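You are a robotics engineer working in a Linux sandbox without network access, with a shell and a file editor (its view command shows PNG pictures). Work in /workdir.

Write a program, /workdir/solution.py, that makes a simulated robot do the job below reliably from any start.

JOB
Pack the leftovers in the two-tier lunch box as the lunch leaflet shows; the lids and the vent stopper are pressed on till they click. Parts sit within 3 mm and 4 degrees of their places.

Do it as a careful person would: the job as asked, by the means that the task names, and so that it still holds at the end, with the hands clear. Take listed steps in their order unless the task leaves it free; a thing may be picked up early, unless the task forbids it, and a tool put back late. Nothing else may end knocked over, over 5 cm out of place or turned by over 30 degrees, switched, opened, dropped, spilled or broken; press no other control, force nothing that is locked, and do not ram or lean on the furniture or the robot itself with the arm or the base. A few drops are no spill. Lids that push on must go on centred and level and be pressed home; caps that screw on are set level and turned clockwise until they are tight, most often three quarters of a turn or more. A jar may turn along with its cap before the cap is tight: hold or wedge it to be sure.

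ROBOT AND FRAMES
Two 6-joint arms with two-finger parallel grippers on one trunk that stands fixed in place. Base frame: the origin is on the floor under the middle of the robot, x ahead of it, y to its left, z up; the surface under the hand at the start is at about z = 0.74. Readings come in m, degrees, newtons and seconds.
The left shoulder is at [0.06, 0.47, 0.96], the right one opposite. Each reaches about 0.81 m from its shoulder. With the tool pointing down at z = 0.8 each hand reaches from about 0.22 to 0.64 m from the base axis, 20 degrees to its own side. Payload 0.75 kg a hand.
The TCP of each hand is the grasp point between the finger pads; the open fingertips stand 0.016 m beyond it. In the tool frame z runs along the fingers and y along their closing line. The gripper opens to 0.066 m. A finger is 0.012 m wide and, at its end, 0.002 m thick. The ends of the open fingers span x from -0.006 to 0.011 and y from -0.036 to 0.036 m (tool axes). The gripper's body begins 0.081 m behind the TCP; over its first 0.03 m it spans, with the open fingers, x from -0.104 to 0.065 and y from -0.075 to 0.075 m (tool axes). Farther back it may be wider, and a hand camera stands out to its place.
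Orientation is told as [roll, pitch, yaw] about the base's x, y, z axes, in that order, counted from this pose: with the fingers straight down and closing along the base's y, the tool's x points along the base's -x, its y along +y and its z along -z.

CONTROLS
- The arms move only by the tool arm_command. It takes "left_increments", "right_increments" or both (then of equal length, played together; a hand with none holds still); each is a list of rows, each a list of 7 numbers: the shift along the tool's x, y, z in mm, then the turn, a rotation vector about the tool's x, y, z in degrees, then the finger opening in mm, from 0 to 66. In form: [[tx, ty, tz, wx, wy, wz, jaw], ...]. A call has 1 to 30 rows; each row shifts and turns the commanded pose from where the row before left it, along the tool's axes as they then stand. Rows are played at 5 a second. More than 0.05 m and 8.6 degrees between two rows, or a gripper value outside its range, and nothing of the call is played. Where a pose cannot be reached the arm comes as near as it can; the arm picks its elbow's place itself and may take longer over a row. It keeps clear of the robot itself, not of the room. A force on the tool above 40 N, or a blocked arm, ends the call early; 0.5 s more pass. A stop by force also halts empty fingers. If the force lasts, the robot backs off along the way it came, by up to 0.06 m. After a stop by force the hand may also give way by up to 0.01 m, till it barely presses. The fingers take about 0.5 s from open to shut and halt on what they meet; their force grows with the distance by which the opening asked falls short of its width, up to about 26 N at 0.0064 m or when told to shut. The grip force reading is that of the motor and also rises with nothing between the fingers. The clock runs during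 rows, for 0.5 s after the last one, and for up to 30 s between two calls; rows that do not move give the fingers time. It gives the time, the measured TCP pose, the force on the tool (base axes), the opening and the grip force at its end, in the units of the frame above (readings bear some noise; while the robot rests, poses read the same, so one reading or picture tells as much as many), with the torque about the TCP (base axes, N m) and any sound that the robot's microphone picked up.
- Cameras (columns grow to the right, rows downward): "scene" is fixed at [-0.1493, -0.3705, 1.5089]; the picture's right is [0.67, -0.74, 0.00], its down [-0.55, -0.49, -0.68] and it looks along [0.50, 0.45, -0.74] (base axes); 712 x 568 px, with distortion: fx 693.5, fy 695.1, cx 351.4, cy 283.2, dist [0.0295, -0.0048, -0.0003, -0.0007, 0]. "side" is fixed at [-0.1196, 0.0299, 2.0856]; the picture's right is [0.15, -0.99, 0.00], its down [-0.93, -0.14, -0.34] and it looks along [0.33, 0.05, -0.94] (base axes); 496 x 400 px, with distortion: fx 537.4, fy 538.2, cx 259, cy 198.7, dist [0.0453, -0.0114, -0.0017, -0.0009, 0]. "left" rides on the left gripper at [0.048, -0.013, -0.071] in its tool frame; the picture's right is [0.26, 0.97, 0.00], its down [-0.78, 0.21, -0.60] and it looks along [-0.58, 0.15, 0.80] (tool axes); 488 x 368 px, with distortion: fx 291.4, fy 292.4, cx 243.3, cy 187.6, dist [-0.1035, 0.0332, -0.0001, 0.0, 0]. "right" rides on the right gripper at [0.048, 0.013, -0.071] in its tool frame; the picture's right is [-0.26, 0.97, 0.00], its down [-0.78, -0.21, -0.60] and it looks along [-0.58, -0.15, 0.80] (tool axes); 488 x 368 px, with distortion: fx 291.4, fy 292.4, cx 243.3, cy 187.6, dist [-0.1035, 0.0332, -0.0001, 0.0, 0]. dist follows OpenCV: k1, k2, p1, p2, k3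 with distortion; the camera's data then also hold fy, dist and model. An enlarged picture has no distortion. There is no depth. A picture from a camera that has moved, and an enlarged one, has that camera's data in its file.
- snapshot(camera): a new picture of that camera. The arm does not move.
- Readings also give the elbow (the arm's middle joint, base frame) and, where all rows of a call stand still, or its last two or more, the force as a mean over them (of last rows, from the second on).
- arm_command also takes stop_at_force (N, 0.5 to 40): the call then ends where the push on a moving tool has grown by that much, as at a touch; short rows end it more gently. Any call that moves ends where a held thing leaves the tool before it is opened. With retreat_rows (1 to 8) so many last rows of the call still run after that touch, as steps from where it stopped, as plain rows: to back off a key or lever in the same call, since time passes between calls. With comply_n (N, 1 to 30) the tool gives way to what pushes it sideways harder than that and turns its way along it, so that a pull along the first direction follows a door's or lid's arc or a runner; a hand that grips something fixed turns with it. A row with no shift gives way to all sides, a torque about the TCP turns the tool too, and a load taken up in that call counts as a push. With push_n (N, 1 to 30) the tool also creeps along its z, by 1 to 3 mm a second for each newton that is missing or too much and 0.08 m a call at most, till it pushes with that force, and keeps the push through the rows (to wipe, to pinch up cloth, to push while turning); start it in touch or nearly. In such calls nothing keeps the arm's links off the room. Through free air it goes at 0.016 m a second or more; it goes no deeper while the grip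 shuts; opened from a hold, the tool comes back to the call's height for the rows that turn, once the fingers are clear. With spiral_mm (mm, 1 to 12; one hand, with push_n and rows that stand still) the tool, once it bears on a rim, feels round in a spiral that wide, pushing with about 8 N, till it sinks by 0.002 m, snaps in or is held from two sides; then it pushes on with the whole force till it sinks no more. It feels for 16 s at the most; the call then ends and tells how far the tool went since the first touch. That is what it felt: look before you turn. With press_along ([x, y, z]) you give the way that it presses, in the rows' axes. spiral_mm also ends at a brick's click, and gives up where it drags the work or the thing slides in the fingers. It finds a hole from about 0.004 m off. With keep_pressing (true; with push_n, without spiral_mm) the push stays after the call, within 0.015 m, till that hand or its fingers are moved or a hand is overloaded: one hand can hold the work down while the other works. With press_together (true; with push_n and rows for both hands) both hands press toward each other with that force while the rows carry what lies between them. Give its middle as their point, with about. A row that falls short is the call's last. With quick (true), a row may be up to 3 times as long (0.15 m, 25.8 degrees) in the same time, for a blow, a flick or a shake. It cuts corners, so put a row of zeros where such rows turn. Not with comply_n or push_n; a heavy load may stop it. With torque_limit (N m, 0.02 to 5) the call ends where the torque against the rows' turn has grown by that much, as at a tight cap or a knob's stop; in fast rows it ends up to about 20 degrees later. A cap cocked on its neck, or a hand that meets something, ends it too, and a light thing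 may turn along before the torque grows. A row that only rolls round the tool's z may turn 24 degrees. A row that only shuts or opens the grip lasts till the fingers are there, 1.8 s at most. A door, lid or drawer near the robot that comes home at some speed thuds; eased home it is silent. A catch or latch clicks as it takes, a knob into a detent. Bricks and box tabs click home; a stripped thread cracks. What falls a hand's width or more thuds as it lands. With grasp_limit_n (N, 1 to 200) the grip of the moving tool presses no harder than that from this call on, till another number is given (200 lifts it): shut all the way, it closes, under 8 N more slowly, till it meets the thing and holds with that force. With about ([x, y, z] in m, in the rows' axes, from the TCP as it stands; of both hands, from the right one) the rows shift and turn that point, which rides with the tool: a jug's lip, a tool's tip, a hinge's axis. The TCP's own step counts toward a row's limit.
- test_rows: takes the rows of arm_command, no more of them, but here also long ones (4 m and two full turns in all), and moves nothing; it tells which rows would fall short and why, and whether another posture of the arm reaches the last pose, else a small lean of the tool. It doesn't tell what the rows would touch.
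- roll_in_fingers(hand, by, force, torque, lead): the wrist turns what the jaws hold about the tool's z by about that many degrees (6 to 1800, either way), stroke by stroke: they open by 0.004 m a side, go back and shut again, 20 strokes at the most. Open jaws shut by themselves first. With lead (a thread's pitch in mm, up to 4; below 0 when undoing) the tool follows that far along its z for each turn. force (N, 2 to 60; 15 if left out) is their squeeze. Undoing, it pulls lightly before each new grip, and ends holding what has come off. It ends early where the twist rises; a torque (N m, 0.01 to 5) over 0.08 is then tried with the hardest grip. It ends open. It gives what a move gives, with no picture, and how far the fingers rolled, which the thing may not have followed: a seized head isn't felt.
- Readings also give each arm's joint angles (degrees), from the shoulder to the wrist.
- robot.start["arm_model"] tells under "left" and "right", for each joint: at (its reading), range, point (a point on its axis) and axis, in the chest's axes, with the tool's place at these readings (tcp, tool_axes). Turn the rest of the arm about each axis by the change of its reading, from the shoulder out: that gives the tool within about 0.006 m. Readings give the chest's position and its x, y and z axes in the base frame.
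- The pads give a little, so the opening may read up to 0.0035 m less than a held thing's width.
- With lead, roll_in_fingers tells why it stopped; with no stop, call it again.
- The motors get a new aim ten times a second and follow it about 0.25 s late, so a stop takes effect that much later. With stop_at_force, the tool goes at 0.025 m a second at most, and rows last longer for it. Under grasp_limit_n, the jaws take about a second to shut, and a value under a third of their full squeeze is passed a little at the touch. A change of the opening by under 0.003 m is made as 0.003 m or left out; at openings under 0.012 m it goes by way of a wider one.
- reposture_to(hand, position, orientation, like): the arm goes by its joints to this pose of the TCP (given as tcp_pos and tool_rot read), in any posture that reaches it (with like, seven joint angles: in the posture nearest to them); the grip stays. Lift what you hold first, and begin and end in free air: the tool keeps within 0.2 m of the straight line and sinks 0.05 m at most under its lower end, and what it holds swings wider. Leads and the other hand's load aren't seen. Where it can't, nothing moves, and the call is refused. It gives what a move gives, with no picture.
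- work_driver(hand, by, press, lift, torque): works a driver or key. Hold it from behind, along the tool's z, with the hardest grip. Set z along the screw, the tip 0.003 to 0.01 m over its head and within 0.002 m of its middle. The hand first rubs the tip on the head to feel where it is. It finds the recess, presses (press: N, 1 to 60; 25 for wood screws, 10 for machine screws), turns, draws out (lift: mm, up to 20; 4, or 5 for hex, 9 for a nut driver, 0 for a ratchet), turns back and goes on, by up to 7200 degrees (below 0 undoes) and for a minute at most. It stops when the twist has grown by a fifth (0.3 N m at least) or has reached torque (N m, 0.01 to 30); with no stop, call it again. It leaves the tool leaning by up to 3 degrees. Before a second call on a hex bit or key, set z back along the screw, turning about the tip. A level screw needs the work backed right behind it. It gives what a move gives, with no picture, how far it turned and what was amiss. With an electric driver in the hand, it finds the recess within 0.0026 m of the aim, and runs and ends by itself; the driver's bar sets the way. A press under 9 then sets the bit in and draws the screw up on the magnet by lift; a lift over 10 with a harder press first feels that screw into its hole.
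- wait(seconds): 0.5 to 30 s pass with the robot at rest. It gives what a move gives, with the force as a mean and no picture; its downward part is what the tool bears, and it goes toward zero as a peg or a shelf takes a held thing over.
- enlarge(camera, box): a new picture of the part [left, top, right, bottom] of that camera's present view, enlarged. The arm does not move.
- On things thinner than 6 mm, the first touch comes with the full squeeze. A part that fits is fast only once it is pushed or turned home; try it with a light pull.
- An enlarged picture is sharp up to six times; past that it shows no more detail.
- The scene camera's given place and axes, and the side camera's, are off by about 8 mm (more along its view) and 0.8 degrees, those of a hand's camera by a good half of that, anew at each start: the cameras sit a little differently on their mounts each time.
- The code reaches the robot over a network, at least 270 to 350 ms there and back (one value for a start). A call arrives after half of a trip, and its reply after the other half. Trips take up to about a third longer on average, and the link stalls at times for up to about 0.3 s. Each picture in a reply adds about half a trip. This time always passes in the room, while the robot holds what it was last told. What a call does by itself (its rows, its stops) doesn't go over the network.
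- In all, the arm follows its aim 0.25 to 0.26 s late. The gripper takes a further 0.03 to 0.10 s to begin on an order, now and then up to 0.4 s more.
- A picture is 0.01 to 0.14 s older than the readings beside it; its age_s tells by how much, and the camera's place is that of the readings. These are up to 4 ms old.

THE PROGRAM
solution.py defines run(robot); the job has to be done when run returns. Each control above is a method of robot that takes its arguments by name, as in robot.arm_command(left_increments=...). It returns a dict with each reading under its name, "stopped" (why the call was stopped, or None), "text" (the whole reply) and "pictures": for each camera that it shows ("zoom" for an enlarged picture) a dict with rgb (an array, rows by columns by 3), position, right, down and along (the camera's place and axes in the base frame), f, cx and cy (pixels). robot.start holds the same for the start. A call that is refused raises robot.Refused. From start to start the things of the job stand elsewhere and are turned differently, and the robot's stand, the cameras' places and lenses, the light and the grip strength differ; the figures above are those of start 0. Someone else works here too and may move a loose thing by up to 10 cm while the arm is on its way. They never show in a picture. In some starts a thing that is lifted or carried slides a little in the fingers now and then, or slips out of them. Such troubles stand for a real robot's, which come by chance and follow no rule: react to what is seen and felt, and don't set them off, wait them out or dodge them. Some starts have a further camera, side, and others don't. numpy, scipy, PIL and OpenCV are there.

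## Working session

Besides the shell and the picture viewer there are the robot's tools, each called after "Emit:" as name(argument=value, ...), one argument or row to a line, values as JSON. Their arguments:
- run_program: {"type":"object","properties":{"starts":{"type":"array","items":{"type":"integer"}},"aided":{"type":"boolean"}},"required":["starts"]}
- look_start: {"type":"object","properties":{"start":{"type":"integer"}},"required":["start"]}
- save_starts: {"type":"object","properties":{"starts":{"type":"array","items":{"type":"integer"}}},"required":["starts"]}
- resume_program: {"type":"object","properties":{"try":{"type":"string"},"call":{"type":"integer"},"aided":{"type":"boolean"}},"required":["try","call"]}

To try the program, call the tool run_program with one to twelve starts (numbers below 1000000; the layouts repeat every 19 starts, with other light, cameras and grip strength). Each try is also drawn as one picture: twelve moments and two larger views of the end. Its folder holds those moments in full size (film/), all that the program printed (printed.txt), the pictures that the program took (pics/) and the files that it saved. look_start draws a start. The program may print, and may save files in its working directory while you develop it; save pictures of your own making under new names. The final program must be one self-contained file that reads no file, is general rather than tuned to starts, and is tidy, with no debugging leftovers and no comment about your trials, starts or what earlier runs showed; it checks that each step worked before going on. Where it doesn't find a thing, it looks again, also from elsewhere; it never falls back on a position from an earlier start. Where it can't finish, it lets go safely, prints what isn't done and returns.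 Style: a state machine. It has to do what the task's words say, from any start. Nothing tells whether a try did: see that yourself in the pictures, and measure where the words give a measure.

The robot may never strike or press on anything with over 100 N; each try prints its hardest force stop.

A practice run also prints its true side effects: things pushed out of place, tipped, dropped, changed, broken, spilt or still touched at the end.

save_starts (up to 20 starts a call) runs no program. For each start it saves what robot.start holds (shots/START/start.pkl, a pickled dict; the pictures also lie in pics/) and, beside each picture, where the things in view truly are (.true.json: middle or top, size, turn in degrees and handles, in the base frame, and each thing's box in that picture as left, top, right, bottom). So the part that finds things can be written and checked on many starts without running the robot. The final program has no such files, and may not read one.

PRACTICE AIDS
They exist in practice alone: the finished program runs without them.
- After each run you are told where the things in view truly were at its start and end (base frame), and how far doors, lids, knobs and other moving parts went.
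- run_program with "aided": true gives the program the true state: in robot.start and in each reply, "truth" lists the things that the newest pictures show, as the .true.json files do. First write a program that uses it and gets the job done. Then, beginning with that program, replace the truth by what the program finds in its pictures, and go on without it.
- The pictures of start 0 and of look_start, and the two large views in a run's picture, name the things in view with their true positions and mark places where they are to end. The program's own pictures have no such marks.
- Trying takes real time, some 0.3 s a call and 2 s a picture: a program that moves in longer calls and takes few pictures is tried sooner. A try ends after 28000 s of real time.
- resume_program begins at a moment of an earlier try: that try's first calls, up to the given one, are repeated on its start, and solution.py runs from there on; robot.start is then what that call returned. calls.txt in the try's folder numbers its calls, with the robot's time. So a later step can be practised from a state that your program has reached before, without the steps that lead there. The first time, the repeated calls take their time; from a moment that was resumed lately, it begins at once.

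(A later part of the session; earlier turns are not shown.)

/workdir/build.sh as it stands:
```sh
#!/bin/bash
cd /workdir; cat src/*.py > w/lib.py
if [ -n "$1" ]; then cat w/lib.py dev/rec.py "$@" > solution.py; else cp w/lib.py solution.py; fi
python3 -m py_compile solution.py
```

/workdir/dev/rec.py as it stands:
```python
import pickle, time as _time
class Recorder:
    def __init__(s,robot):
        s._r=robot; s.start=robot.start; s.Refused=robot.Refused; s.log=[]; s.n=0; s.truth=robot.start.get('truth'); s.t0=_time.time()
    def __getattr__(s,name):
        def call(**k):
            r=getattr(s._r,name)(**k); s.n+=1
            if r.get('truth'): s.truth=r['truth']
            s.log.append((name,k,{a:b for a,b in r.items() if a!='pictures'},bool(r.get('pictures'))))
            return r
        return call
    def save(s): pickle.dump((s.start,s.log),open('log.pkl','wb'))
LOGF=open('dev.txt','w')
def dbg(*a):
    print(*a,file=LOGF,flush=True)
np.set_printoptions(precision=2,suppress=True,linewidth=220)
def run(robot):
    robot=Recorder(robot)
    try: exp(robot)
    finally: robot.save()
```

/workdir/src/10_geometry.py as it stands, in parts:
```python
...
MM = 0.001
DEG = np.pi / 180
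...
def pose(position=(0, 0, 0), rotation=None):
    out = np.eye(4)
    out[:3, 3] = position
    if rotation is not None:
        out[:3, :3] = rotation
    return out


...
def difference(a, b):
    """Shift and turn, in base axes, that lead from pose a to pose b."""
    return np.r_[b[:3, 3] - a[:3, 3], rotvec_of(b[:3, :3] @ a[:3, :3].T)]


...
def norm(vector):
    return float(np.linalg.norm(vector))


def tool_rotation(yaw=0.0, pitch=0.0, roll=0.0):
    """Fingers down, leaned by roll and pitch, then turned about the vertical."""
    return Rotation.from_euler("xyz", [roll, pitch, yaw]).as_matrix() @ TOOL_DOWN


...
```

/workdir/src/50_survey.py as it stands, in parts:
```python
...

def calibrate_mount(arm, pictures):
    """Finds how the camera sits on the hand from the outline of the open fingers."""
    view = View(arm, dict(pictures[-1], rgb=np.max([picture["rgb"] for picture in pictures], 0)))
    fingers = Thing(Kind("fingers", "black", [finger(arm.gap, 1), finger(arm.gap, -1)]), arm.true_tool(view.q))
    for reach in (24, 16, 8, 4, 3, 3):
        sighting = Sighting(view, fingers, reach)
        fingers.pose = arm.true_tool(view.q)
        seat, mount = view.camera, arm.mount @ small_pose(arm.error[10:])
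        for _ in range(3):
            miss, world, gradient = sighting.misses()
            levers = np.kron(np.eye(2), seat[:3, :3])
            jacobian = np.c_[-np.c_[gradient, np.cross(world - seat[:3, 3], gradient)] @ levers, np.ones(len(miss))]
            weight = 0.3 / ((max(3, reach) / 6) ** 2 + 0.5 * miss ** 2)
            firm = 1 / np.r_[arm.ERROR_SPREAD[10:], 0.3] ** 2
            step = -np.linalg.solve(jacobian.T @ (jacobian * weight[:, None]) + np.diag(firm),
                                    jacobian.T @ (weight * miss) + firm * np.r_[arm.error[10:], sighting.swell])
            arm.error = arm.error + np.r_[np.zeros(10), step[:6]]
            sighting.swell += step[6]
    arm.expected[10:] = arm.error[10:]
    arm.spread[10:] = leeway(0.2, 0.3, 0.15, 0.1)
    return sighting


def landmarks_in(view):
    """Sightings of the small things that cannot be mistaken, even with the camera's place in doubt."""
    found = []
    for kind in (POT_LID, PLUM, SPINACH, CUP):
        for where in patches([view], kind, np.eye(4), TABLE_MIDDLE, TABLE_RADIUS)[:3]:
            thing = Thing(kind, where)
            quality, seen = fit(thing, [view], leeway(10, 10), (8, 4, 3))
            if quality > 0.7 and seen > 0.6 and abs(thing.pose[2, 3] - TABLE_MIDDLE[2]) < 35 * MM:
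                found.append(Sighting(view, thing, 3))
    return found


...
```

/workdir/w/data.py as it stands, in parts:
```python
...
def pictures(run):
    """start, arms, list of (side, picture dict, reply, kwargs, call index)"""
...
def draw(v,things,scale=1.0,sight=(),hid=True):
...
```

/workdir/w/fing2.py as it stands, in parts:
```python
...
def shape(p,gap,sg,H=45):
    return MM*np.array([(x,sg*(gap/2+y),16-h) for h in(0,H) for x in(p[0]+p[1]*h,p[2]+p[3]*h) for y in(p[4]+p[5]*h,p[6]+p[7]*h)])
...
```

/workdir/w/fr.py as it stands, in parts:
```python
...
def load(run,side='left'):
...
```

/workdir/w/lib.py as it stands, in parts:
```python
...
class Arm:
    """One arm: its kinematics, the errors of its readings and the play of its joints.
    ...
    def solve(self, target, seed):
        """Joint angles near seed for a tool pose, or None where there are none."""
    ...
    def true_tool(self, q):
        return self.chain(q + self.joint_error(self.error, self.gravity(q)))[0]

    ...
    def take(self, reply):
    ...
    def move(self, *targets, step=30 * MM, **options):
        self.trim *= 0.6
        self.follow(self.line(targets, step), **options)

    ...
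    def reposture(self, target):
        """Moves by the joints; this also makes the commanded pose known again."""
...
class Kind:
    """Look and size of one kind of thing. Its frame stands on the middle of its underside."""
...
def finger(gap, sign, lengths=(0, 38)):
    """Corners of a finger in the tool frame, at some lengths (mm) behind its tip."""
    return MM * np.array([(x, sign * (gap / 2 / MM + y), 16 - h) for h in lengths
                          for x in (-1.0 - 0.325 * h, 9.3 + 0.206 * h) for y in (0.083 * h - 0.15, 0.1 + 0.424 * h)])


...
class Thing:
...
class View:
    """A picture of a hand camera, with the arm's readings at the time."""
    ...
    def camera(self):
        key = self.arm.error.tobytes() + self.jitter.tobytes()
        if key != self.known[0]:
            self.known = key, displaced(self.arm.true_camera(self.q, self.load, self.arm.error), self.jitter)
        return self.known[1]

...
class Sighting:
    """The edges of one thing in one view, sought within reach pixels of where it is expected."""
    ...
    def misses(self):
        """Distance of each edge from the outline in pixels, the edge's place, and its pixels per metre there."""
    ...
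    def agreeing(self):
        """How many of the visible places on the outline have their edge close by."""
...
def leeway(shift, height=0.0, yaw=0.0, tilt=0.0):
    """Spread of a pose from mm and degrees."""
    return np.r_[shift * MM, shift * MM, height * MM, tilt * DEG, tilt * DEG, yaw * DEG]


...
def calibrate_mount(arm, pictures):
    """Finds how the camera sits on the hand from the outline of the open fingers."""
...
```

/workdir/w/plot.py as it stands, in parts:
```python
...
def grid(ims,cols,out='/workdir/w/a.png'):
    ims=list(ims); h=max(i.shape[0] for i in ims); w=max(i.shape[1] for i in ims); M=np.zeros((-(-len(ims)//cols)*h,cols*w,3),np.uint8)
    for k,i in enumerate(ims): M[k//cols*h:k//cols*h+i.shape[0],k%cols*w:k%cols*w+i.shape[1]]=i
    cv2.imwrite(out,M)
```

```bash
cd /workdir && python3 -c "
import sys; sys.path.insert(0,'w')
from plot import *
ims=[cv2.imread(f'w/q{k}.png') for k in (2,3,4,9,11,12,13,14)]
print([i.shape for i in ims])
grid([cv2.resize(i,(400,int(400*i.shape[0]/i.shape[1]))) for i in ims],4)"; cat dev/e1.py | head -40; cat w/mont.py
```

```text
[(900, 960, 3), (900, 960, 3), (900, 960, 3), (900, 960, 3), (900, 960, 3), (900, 960, 3), (900, 960, 3), (900, 960, 3)]
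def run(robot):
    robot=Recorder(robot)
    try: exp(robot)
    finally: robot.save()
def exp(robot):
    A={s:Arm(robot,s) for s in ('left','right')}
    FULL=[0,0,488,368]
    def P(x,y,z,yaw=0,pitch=0,roll=0): return pose((x,y,z),tool_rotation(yaw*DEG,pitch*DEG,roll*DEG))
    for s,sg in(('left',1),('right',-1)):
        A[s].reposture(P(0.28,0.5*sg,1.12,0,10))
    robot.snapshot(camera='scene')
    tr=robot.truth; lo=[t for t in tr if t['name'].startswith('lower')][0]['centre']; up=[t for t in tr if t['name'].startswith('upper')][0]['centre']
    dx,dy=up[0]-.426,up[1]-.37
    views={'left':[P(lo[0]-.04,max(lo[1],.1),1.0,0,20),P(lo[0]-.02,max(lo[1],.08),.92,-60,15),P(lo[0]-.05,max(lo[1],.1),.95,60,10),P(.35+dx,.42+dy,1.02,0,20),P(.33+dx,.40+dy,.92,-90,20),P(.28+dx,.38+dy,.90,45,5,10),P(.27,.03,.95,-90,5),P(.33,.18,1.05,0,-10)],
      'right':[P(.35+dx,-.2+min(dy,0),1.0,0,20),P(.33+dx,-.18+min(dy,0),.92,60,15),P(.33,-.15,.95,-60,10),P(.48,-.25,1.02,0,20),P(.3,-.06,.93,90,10),P(.42,-.2,.90,-90,15,5),P(.28,-.25,.88,45,5,-10)]}
    rng=np.random.default_rng(1)
    for s,a in A.items():
        for v in views[s]:
            try:
                a.move(v); d=difference(a.tool,v); dbg(s,'move',d[:3]*1e3,d[3:]/DEG,a.lead.ravel()/DEG)
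            except Interrupted as e: dbg('int',e); a.reposture(a.tool); continue
            robot.enlarge(camera=s,box=FULL)
        for it in range(6):
            v=P(rng.uniform(.28,.42),rng.uniform(.06,.25)*(1 if s=='left' else -1),.9,rng.uniform(-60,60),rng.uniform(-10,10),rng.uniform(-10,10))
            try:
                for name,t,st in (('far',v,30),('down',raised(v,-.04),8),('small',shifted(raised(v,-.04),rng.normal(size=3)*.002),8)):
                    a.move(t,step=st*MM); d=difference(a.tool,t); n=robot.n; e=a.settle(t,0.4*MM); dbg(s,name,d[:3]*1e3,d[3:]/DEG,'settle',robot.n-n,round(e*1e3,2))
                a.move(v)
            except Interrupted as e: dbg('int',e); a.reposture(a.tool)
        dbg(a.lead/DEG)
        for jaw in (0,66):
            a.fingers(jaw*MM); robot.enlarge(camera=s,box=[110,70,380,270])
        a.move(P(0.28,0.5*(1 if s=='left' else -1),1.12,0,10))
import sys, cv2, numpy as np
def mont(files,out,cols,scale=1.0,labels=None):
    ims=[cv2.imread(f) for f in files]
    ims=[cv2.resize(i,None,fx=scale,fy=scale,interpolation=cv2.INTER_AREA if scale<1 else cv2.INTER_CUBIC) for i in ims]
    h=max(i.shape[0] for i in ims); w=max(i.shape[1] for i in ims)
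    rows=(len(ims)+cols-1)//cols
    M=np.zeros((rows*h,cols*w,3),np.uint8)
    for k,i in enumerate(ims):
        i=i.copy()
        cv2.putText(i,(labels[k] if labels else files[k][-28:]),(3,14),0,0.45,(0,0,0),3)
        cv2.putText(i,(labels[k] if labels else files[k][-28:]),(3,14),0,0.45,(255,255,255),1)
        M[k//cols*h:k//cols*h+i.shape[0],k%cols*w:k%cols*w+i.shape[1]]=i
    cv2.imwrite(out,M)
if __name__=='__main__':
    mont(sys.argv[4:],sys.argv[1],int(sys.argv[2]),float(sys.argv[3]))
```

View /workdir/w/a.png

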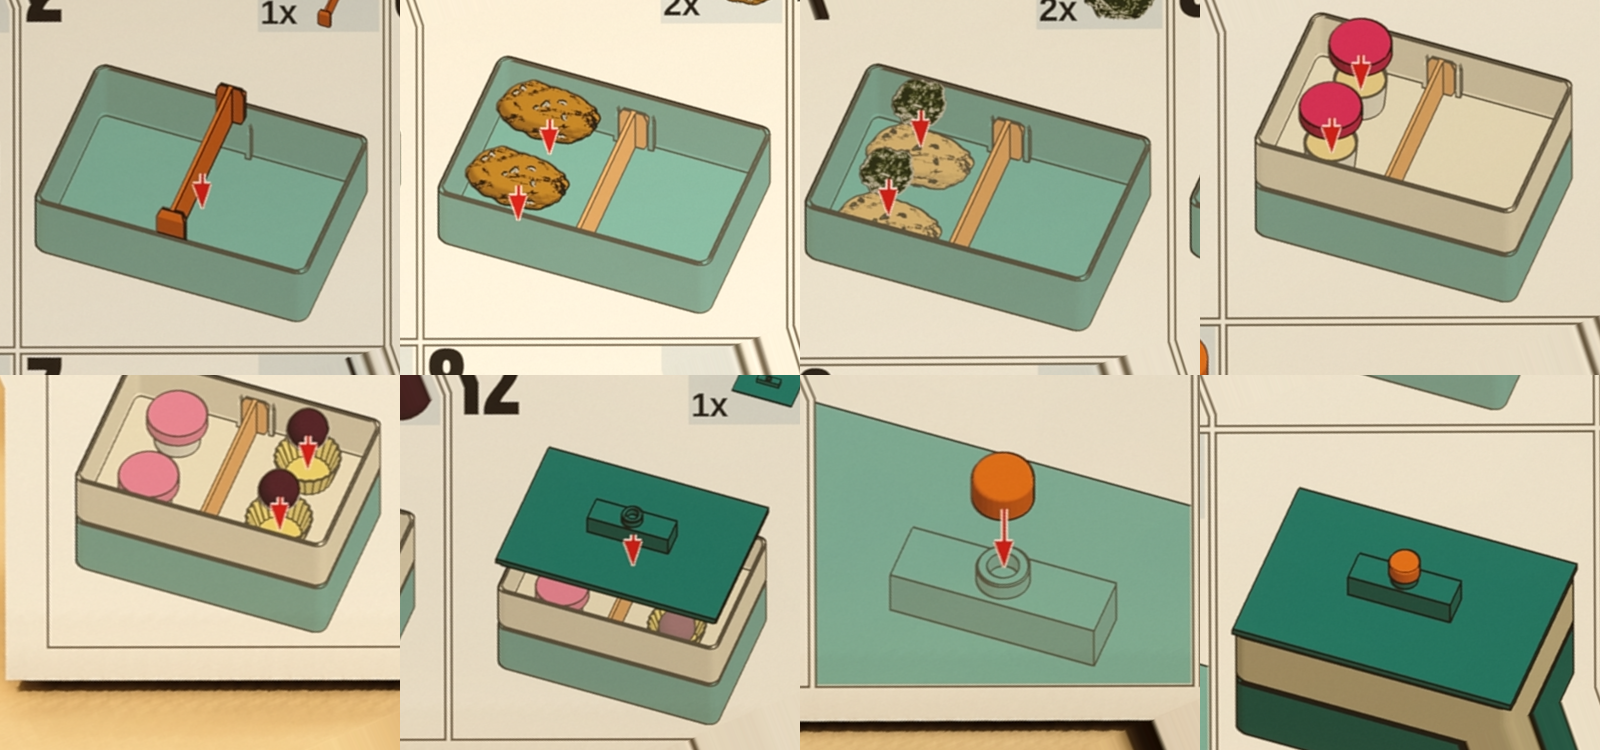

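```bash
cd /workdir && ./build.sh && cat > w/t2.py <<'E'
from data import *
ims=[]
for run in sorted(glob.glob('runs/008_*')):
    st,arms,P=pictures(run)
    for s,a in arms.items():
        pp=[p for p in P if p[0]==s and p[3].get('box')==[0,0,488,368]]
        a.take(pp[5][2]); fs=calibrate_mount(a,[p[1] for p in pp[:6]])
        print(run,s,a.error[10:13]*1e3,a.error[13:]/DEG,fs.agreeing(),len(fs.points),fs.visible,round(fs.swell,2))
        ims.append(draw(fs.view,[fs.thing],1,[fs]))
grid(ims,4)
E
python3 w/t2.py
```

```text
runs/008_start11 left [0.21 0.49 3.2 ] [-0.37 -0.04  0.52] 145 145 223 -0.05
runs/008_start11 right [ 1.49  2.16 -9.59] [ 0.37 -0.04  0.13] 119 119 184 -0.18
runs/008_start18 left [3.56 1.77 0.75] [-0.74  0.08 -0.31] 139 141 211 0.04
runs/008_start18 right [-1.57  0.77  3.41] [-0.43  1.75 -1.84] 105 114 229 0.19
runs/008_start2 left [-0.63  1.1  -2.81] [ 0.14  0.12 -0.19] 131 132 202 0.04
runs/008_start2 right [ 0.04 -1.03 14.88] [-0.1   0.11 -0.28] 166 167 218 -0.02
runs/008_start4 left [0.56 2.8  2.09] [-0.17  0.26 -0.01] 142 144 220 0.05
runs/008_start4 right [ 1.19  1.55 -6.7 ] [-0.19  0.27  0.18] 124 124 191 -0.02
runs/008_start7 left [1.55 0.7  3.34] [ 0.   -0.29 -0.1 ] 144 146 218 0.13
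runs/008_start7 right [-0.67 -2.05  1.45] [ 0.05 -0.01  0.03] 142 142 217 0.22
runs/008_start9 left [-0.71 -2.24 -5.43] [ 0.47  0.05 -0.23] 127 127 195 0.01
runs/008_start9 right [0.21 1.86 8.14] [-0.07  0.08  0.36] 154 156 228 0.18
```

View /workdir/w/a.png

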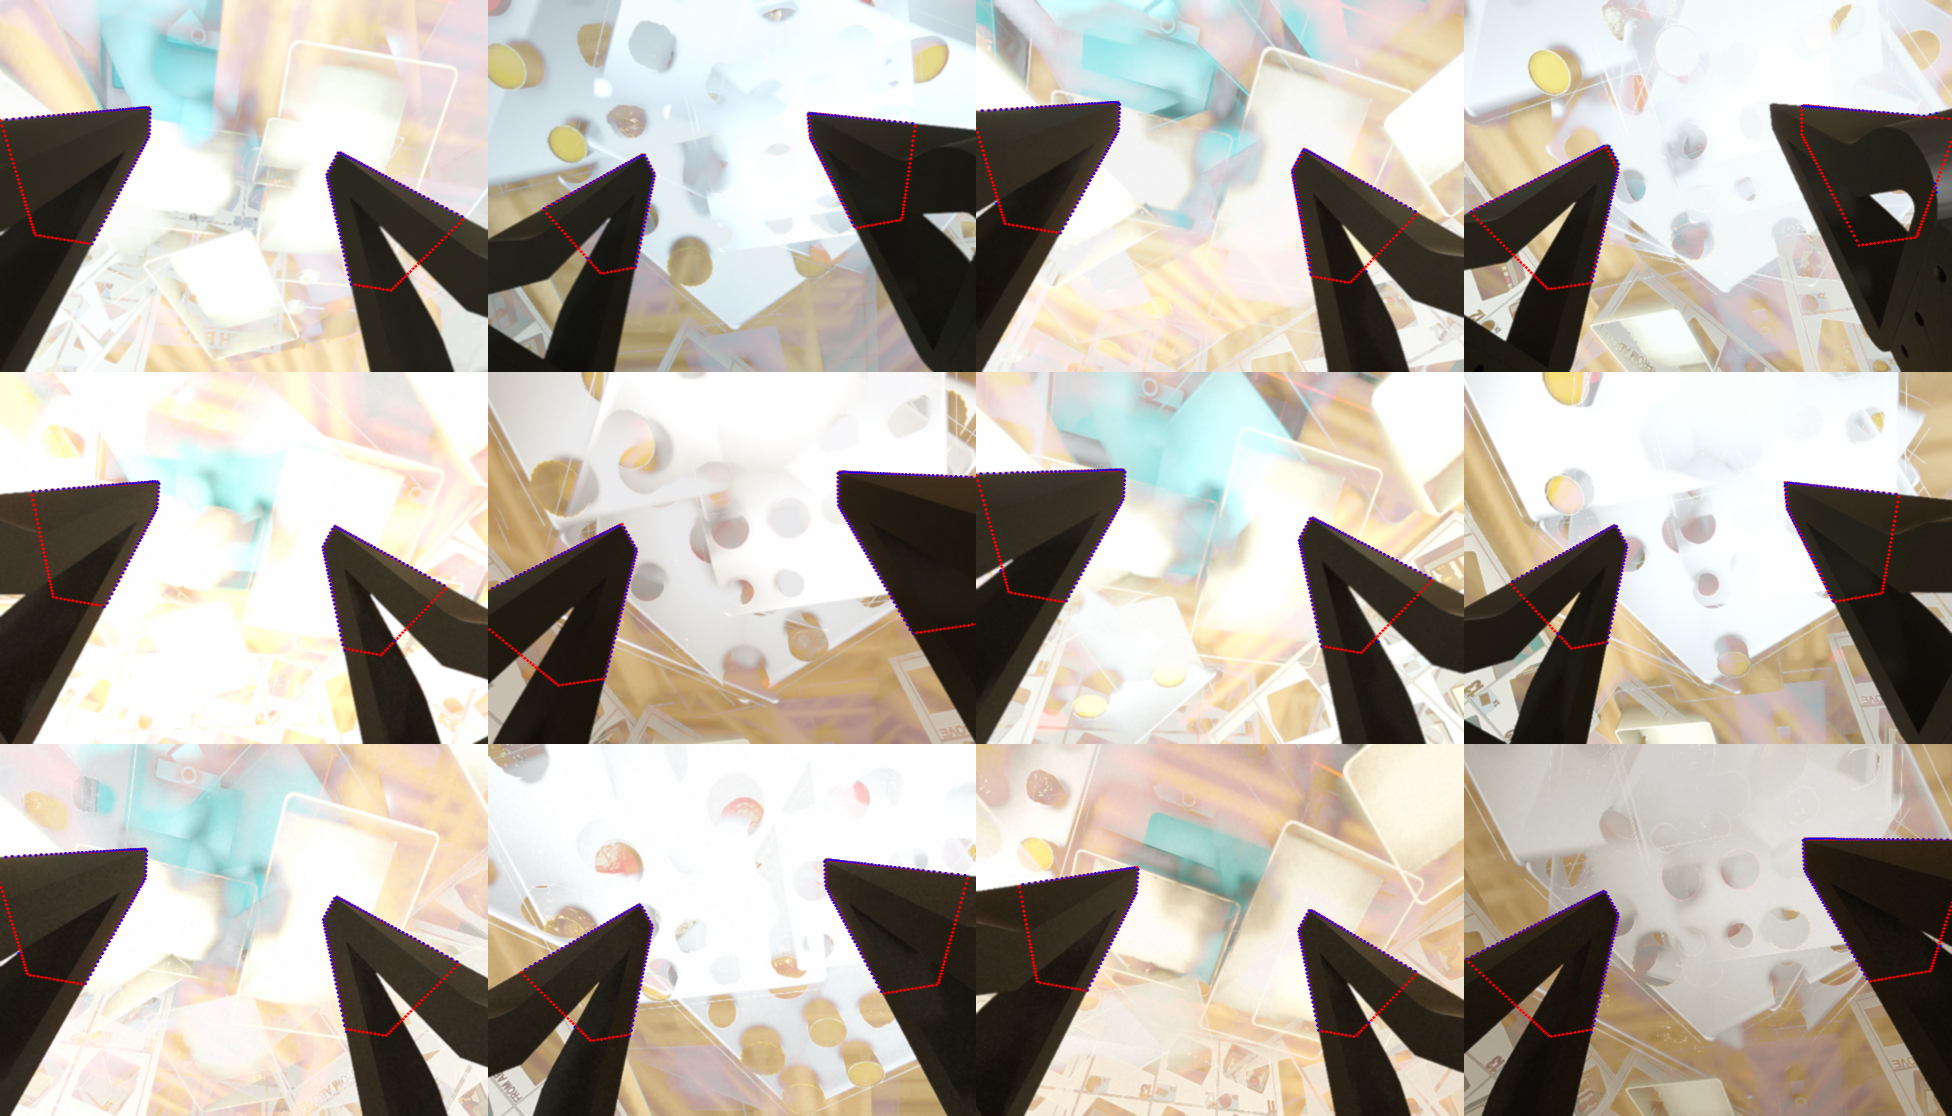

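```bash
cd /workdir && python3 - <<'E'
import re
s=open('src/50_survey.py').read()
a=s.index('def calibrate_mount'); b=s.index('def landmarks_in')
s=s[:a]+'''def calibrate_mount(arm, pictures):
    """Finds how the camera sits on the hand from the outline of the open fingers; tells whether it fits."""
    view = View(arm, dict(pictures[-1], rgb=np.max([picture["rgb"] for picture in pictures], 0)))
    fingers = Thing(Kind("fingers", "black", [finger(arm.gap, 1), finger(arm.gap, -1)]), arm.true_tool(view.q))
    firmness = 1 / np.r_[arm.ERROR_SPREAD[10:], 0.3] ** 2
    for depth in (0, -12 * MM, 12 * MM):
        arm.error[10:] = 0, 0, depth, 0, 0, 0
        for reach in (48, 32, 20, 12, 6, 4, 3, 3):
            sighting = Sighting(view, fingers, reach)
            for _ in range(3):
                miss, world, gradient = sighting.misses()
                moved = -np.c_[gradient, np.cross(world - view.camera[:3, 3], gradient)]
                jacobian = np.c_[moved @ np.kron(np.eye(2), view.camera[:3, :3]), np.ones(len(miss))]
                weight = 0.3 / ((reach / 6) ** 2 + 0.5 * miss ** 2)
                step = -np.linalg.solve(jacobian.T @ (jacobian * weight[:, None]) + np.diag(firmness),
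                                        jacobian.T @ (weight * miss) + firmness * np.r_[arm.error[10:], sighting.swell])
                arm.error[10:] += step[:6]
                sighting.swell += step[6]
        if sighting.agreeing() > max(0.95 * len(sighting.points), 0.55 * sighting.visible):
            arm.expected[10:] = arm.error[10:]
            arm.spread[10:] = leeway(0.2, 0.3, 0.15, 0.1)
            return True
    return False


'''+s[b:]
open('src/50_survey.py','w').write(s)
E
./build.sh; cat > w/t2.py <<'E'
from data import *
for run in sorted(glob.glob('runs/008_*')):
    st,arms,P=pictures(run)
    for s,a in arms.items():
        pp=[p for p in P if p[0]==s and p[3].get('box')==[0,0,488,368]]
        a.take(pp[5][2]); fs=calibrate_mount(a,[p[1] for p in pp[:6]])
        print(run,s,a.error[10:13]*1e3,a.error[13:]/DEG,fs)
E
python3 w/t2.py; python3 - <<'E'
import json,glob,numpy as np
L=np.array([.06,.47]);R=np.array([.06,-.47])
for k in range(19):
    T={}
    for f in glob.glob(f'/workdir/shots/{k}/pics/*.true.json'):
        for t in json.load(open(f))['things']: T[(t['name'],tuple(t['centre']))]=t
    T=list(T.values()); lo=[t for t in T if t['name'].startswith('lower')][0]; c=np.array(lo['centre'][:2])
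    up=[t for t in T if t['name'].startswith('upper')][0]
    food=[t for t in T if not any(w in t['name'] for w in('tier','divider'))]
    dl=sorted(round(np.linalg.norm(np.array(t['centre'][:2])-L),2) for t in food); dr=max(np.linalg.norm(np.array(t['centre'][:2])-R) for t in food)
    print(k,len(T),'box',c,lo['yaw'],'dL %.2f dR %.2f'%(np.linalg.norm(c-L),np.linalg.norm(c-R)),'up',up['centre'][:2],up['yaw'],'dR %.2f'%np.linalg.norm(np.array(up['centre'][:2])-R),'food maxR %.2f'%dr,'L %.2f..%.2f'%(dl[0],dl[-1]),[(t['centre'][:2],t['yaw']) for t in T if t['name']=='divider'])
E
```

```text
runs/008_start11 left [0.14 0.48 3.22] [-0.37 -0.    0.52] True
runs/008_start11 right [ 1.5   2.17 -9.61] [ 0.37 -0.04  0.13] True
runs/008_start18 left [3.64 1.77 0.77] [-0.73  0.04 -0.32] True
runs/008_start18 right [  5.55   5.42 -13.38] [-0.38  0.56 -0.13] True
runs/008_start2 left [ 2.41 -0.47  3.58] [ 0.11 -0.49  0.64] False
runs/008_start2 right [ 0.06 -1.03 14.91] [-0.1   0.09 -0.29] True
runs/008_start4 left [0.55 2.8  2.09] [-0.17  0.26 -0.01] True
runs/008_start4 right [ 1.19  1.55 -6.71] [-0.19  0.27  0.18] True
runs/008_start7 left [1.54 0.69 3.36] [-0.   -0.28 -0.1 ] True
runs/008_start7 right [-0.67 -2.05  1.45] [ 0.05 -0.01  0.03] True
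runs/008_start9 left [-0.72 -2.23 -5.43] [ 0.48  0.05 -0.22] True
runs/008_start9 right [0.24 1.82 8.26] [-0.05  0.07  0.36] True
0 16 box [0.365 0.129] -92.0 dL 0.46 dR 0.67 up [0.426, 0.37] -90.0 dR 0.92 food maxR 0.61 L 0.55..0.82 [([0.27, 0.513], -90.0), ([0.426, 0.513], -90.0)]
1 16 box [0.351 0.081] -90.0 dL 0.49 dR 0.62 up [0.426, 0.32] -90.0 dR 0.87 food maxR 0.59 L 0.59..0.88 [([0.27, 0.463], -90.0), ([0.426, 0.463], -90.0)]
2 16 box [0.365 0.08 ] -83.0 dL 0.50 dR 0.63 up [0.426, 0.32] -90.0 dR 0.87 food maxR 0.55 L 0.60..0.88 [([0.27, 0.463], -90.0), ([0.537, 0.509], -169.0)]
3 16 box [0.403 0.14 ] -91.0 dL 0.48 dR 0.70 up [0.476, 0.37] -90.0 dR 0.94 food maxR 0.70 L 0.57..0.90 [([0.32, 0.513], -90.0), ([0.462, 0.529], -100.0)]
4 16 box [0.329 0.091] -90.0 dL 0.46 dR 0.62 up [0.426, 0.32] -90.0 dR 0.87 food maxR 0.63 L 0.60..0.92 [([0.27, 0.463], -90.0), ([0.426, 0.463], -90.0)]
5 16 box [0.397 0.121] -88.0 dL 0.49 dR 0.68 up [0.426, 0.37] -90.0 dR 0.92 food maxR 0.59 L 0.55..0.82 [([0.27, 0.513], -90.0), ([0.426, 0.513], -90.0)]
6 16 box [0.382 0.13 ] -92.0 dL 0.47 dR 0.68 up [0.426, 0.37] -90.0 dR 0.92 food maxR 0.61 L 0.55..0.82 [([0.27, 0.513], -90.0), ([0.426, 0.513], -90.0)]
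7 16 box [0.43  0.223] -94.0 dL 0.44 dR 0.79 up [0.476, 0.47] -90.0 dR 1.03 food maxR 0.70 L 0.48..0.76 [([0.32, 0.613], -90.0), ([0.466, 0.624], -106.0)]
8 16 box [0.375 0.119] -93.0 dL 0.47 dR 0.67 up [0.476, 0.37] -90.0 dR 0.94 food maxR 0.63 L 0.57..0.89 [([0.32, 0.513], -90.0), ([0.476, 0.513], -90.0)]
9 16 box [0.385 0.106] -178.0 dL 0.49 dR 0.66 up [0.426, 0.32] -90.0 dR 0.87 food maxR 0.56 L 0.59..0.86 [([0.27, 0.463], -90.0), ([0.426, 0.463], -90.0)]
10 16 box [0.398 0.13 ] -90.0 dL 0.48 dR 0.69 up [0.476, 0.37] -90.0 dR 0.94 food maxR 0.68 L 0.57..0.86 [([0.32, 0.513], -90.0), ([0.476, 0.513], -90.0)]
11 16 box [0.473 0.085] -96.0 dL 0.56 dR 0.69 up [0.526, 0.32] -90.0 dR 0.92 food maxR 0.64 L 0.64..0.94 [([0.37, 0.463], -90.0), ([0.526, 0.463], -90.0)]
12 16 box [0.387 0.004] 174.0 dL 0.57 dR 0.58 up [0.426, 0.27] -90.0 dR 0.83 food maxR 0.54 L 0.65..0.91 [([0.27, 0.413], -90.0), ([0.426, 0.413], -90.0)]
13 16 box [0.362 0.131] 89.0 dL 0.45 dR 0.67 up [0.426, 0.37] -90.0 dR 0.92 food maxR 0.63 L 0.55..0.82 [([0.27, 0.513], -90.0), ([0.426, 0.513], -90.0)]
14 16 box [ 0.363 -0.001] 174.0 dL 0.56 dR 0.56 up [0.426, 0.27] -90.0 dR 0.83 food maxR 0.54 L 0.65..0.91 [([0.27, 0.413], -90.0), ([0.426, 0.413], -90.0)]
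15 16 box [0.323 0.037] -86.0 dL 0.51 dR 0.57 up [0.426, 0.27] -90.0 dR 0.83 food maxR 0.52 L 0.65..0.91 [([0.27, 0.413], -90.0), ([0.426, 0.413], -90.0)]
16 16 box [0.428 0.175] -160.0 dL 0.47 dR 0.74 up [0.476, 0.42] -90.0 dR 0.98 food maxR 0.66 L 0.52..0.82 [([0.32, 0.563], -90.0), ([0.476, 0.563], -90.0)]
17 16 box [0.391 0.123] 84.0 dL 0.48 dR 0.68 up [0.426, 0.37] -90.0 dR 0.92 food maxR 0.60 L 0.55..0.82 [([0.288, 0.501], -85.0), ([0.426, 0.513], -90.0)]
18 16 box [0.329 0.049] 5.0 dL 0.50 dR 0.58 up [0.476, 0.27] -90.0 dR 0.85 food maxR 0.57 L 0.65..0.96 [([0.32, 0.413], -90.0), ([0.476, 0.413], -90.0)]
```

```bash
cd /workdir && sed -i 's/for reach in (48, 32, 20, 12, 6, 4, 3, 3):/for reach in (28, 24, 16, 10, 6, 4, 3, 3):/' src/50_survey.py && ./build.sh && sed -i 's/^        if sighting.agreeing() > max/        print(depth,arm.error[10:13]*1e3,sighting.agreeing(),len(sighting.points),sighting.visible)\n        if 0 and sighting.agreeing() > max/' w/lib.py && python3 w/t2.py; ./build.sh
```

```text
0 [0.24 0.51 3.15] 145 145 223
-0.012 [0.23 0.48 3.22] 145 145 223
0.012 [0.21 0.47 3.23] 145 145 223
runs/008_start11 left [0.21 0.47 3.23] [-0.38 -0.04  0.52] False
0 [ 1.49  2.17 -9.61] 119 119 184
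-0.012 [ 1.49  2.15 -9.58] 119 119 184
0.012 [ 1.5   2.16 -9.59] 119 119 184
runs/008_start11 right [ 1.5   2.16 -9.59] [ 0.37 -0.04  0.13] False
0 [3.64 1.76 0.78] 137 139 210
-0.012 [3.58 1.77 0.77] 139 141 211
0.012 [3.64 1.77 0.77] 137 139 210
runs/008_start18 left [3.64 1.77 0.77] [-0.73  0.04 -0.32] False
0 [-1.75  0.5   3.94] 103 115 227
-0.012 [  5.51   5.57 -13.7 ] 113 113 177
0.012 [-1.55  0.81  3.38] 105 115 230
runs/008_start18 right [-1.55  0.81  3.38] [-0.38  1.77 -1.82] False
0 [ 2.79 -0.68  4.4 ] 106 110 216
-0.012 [-0.62  1.07 -2.69] 131 132 202
0.012 [-0.62  1.07 -2.7 ] 131 132 202
runs/008_start2 left [-0.62  1.07 -2.7 ] [ 0.15  0.11 -0.2 ] False
0 [ 0.06 -1.04 14.91] 166 166 218
-0.012 [ 0.06 -1.04 14.93] 165 167 217
0.012 [ 0.06 -1.03 14.91] 165 166 217
runs/008_start2 right [ 0.06 -1.03 14.91] [-0.09  0.09 -0.29] False
0 [0.62 2.95 1.73] 143 144 220
-0.012 [0.59 3.07 1.47] 143 143 220
0.012 [0.59 3.07 1.47] 143 143 220
runs/008_start4 left [0.59 3.07 1.47] [-0.2   0.24 -0.  ] False
0 [ 1.19  1.56 -6.71] 124 124 191
-0.012 [ 1.22  1.58 -6.67] 123 123 190
0.012 [ 1.2   1.58 -6.67] 123 123 190
runs/008_start4 right [ 1.2   1.58 -6.67] [-0.16  0.26  0.18] False
0 [1.54 0.69 3.34] 144 146 218
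-0.012 [1.54 0.7  3.35] 144 146 218
0.012 [1.54 0.69 3.35] 144 146 218
runs/008_start7 left [1.54 0.69 3.35] [-0.   -0.29 -0.1 ] False
0 [-0.68 -2.05  1.45] 142 142 217
-0.012 [-0.68 -2.05  1.45] 142 142 217
0.012 [-0.67 -2.06  1.46] 142 142 217
runs/008_start7 right [-0.67 -2.06  1.46] [ 0.04 -0.01  0.03] False
0 [-0.71 -2.23 -5.44] 127 127 195
-0.012 [-0.71 -2.24 -5.42] 127 127 195
0.012 [-0.72 -2.24 -5.43] 127 127 195
runs/008_start9 left [-0.72 -2.24 -5.43] [ 0.47  0.05 -0.23] False
0 [0.2  1.84 8.22] 154 156 227
-0.012 [0.24 1.82 8.26] 154 157 227
0.012 [0.24 1.81 8.25] 154 157 227
runs/008_start9 right [0.24 1.81 8.25] [-0.06  0.07  0.36] False
```

```bash
cd /workdir && sed -i 's/max(0.95 \* len(sighting.points), 0.55 \* sighting.visible)/0.57 * sighting.visible/' src/50_survey.py
cat > dev/e4.py <<'E'
def P(x,y,z,yaw=0,pitch=0,roll=0): return pose((x,y,z),tool_rotation(yaw*DEG,pitch*DEG,roll*DEG))
FULL=[0,0,488,368]
LOOK={'right':[(.38,-.32,1.06,0,20),(.33,-.12,1.06,0,15),(.30,-.04,.98,90,10),(.30,-.08,.92,30,5),(.38,-.08,.97,-90,10),(.46,-.20,1.02,-165,15),(.46,-.25,.96,-20,5)],
      'left':[(.33,.02,1.05,-35,20),(.30,.03,.97,-90,10),(.34,.04,.92,-60,0),(.34,.20,1.06,0,15),(.45,.20,1.02,-165,15),(.38,.46,1.06,0,20),(.38,.26,.97,90,10),(.42,.52,.96,-60,10)]}
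def exp(robot):
    A={s:Arm(robot,s) for s in ('left','right')}
    for s,sg in(('left',1),('right',-1)):
        A[s].reposture(P(0.28,0.5*sg,1.12,0,10))
    for s in ('right','left'):
        a=A[s]
        for v in LOOK[s]:
            v=P(*v)
            try:
                a.move(v,step=40*MM); d=difference(a.tool,v); dbg(s,'move',d[:3]*1e3,d[3:]/DEG,a.q/DEG)
            except Interrupted as e: dbg('int',e); a.reposture(a.tool); continue
            except OutOfReach as e: dbg('oor'); continue
            robot.enlarge(camera=s,box=FULL)
        a.move(P(0.28,0.5*(1 if s=='left' else -1),1.12,0,10),step=40*MM)
E
./build.sh dev/e4.py
```

```text
(no output)
```

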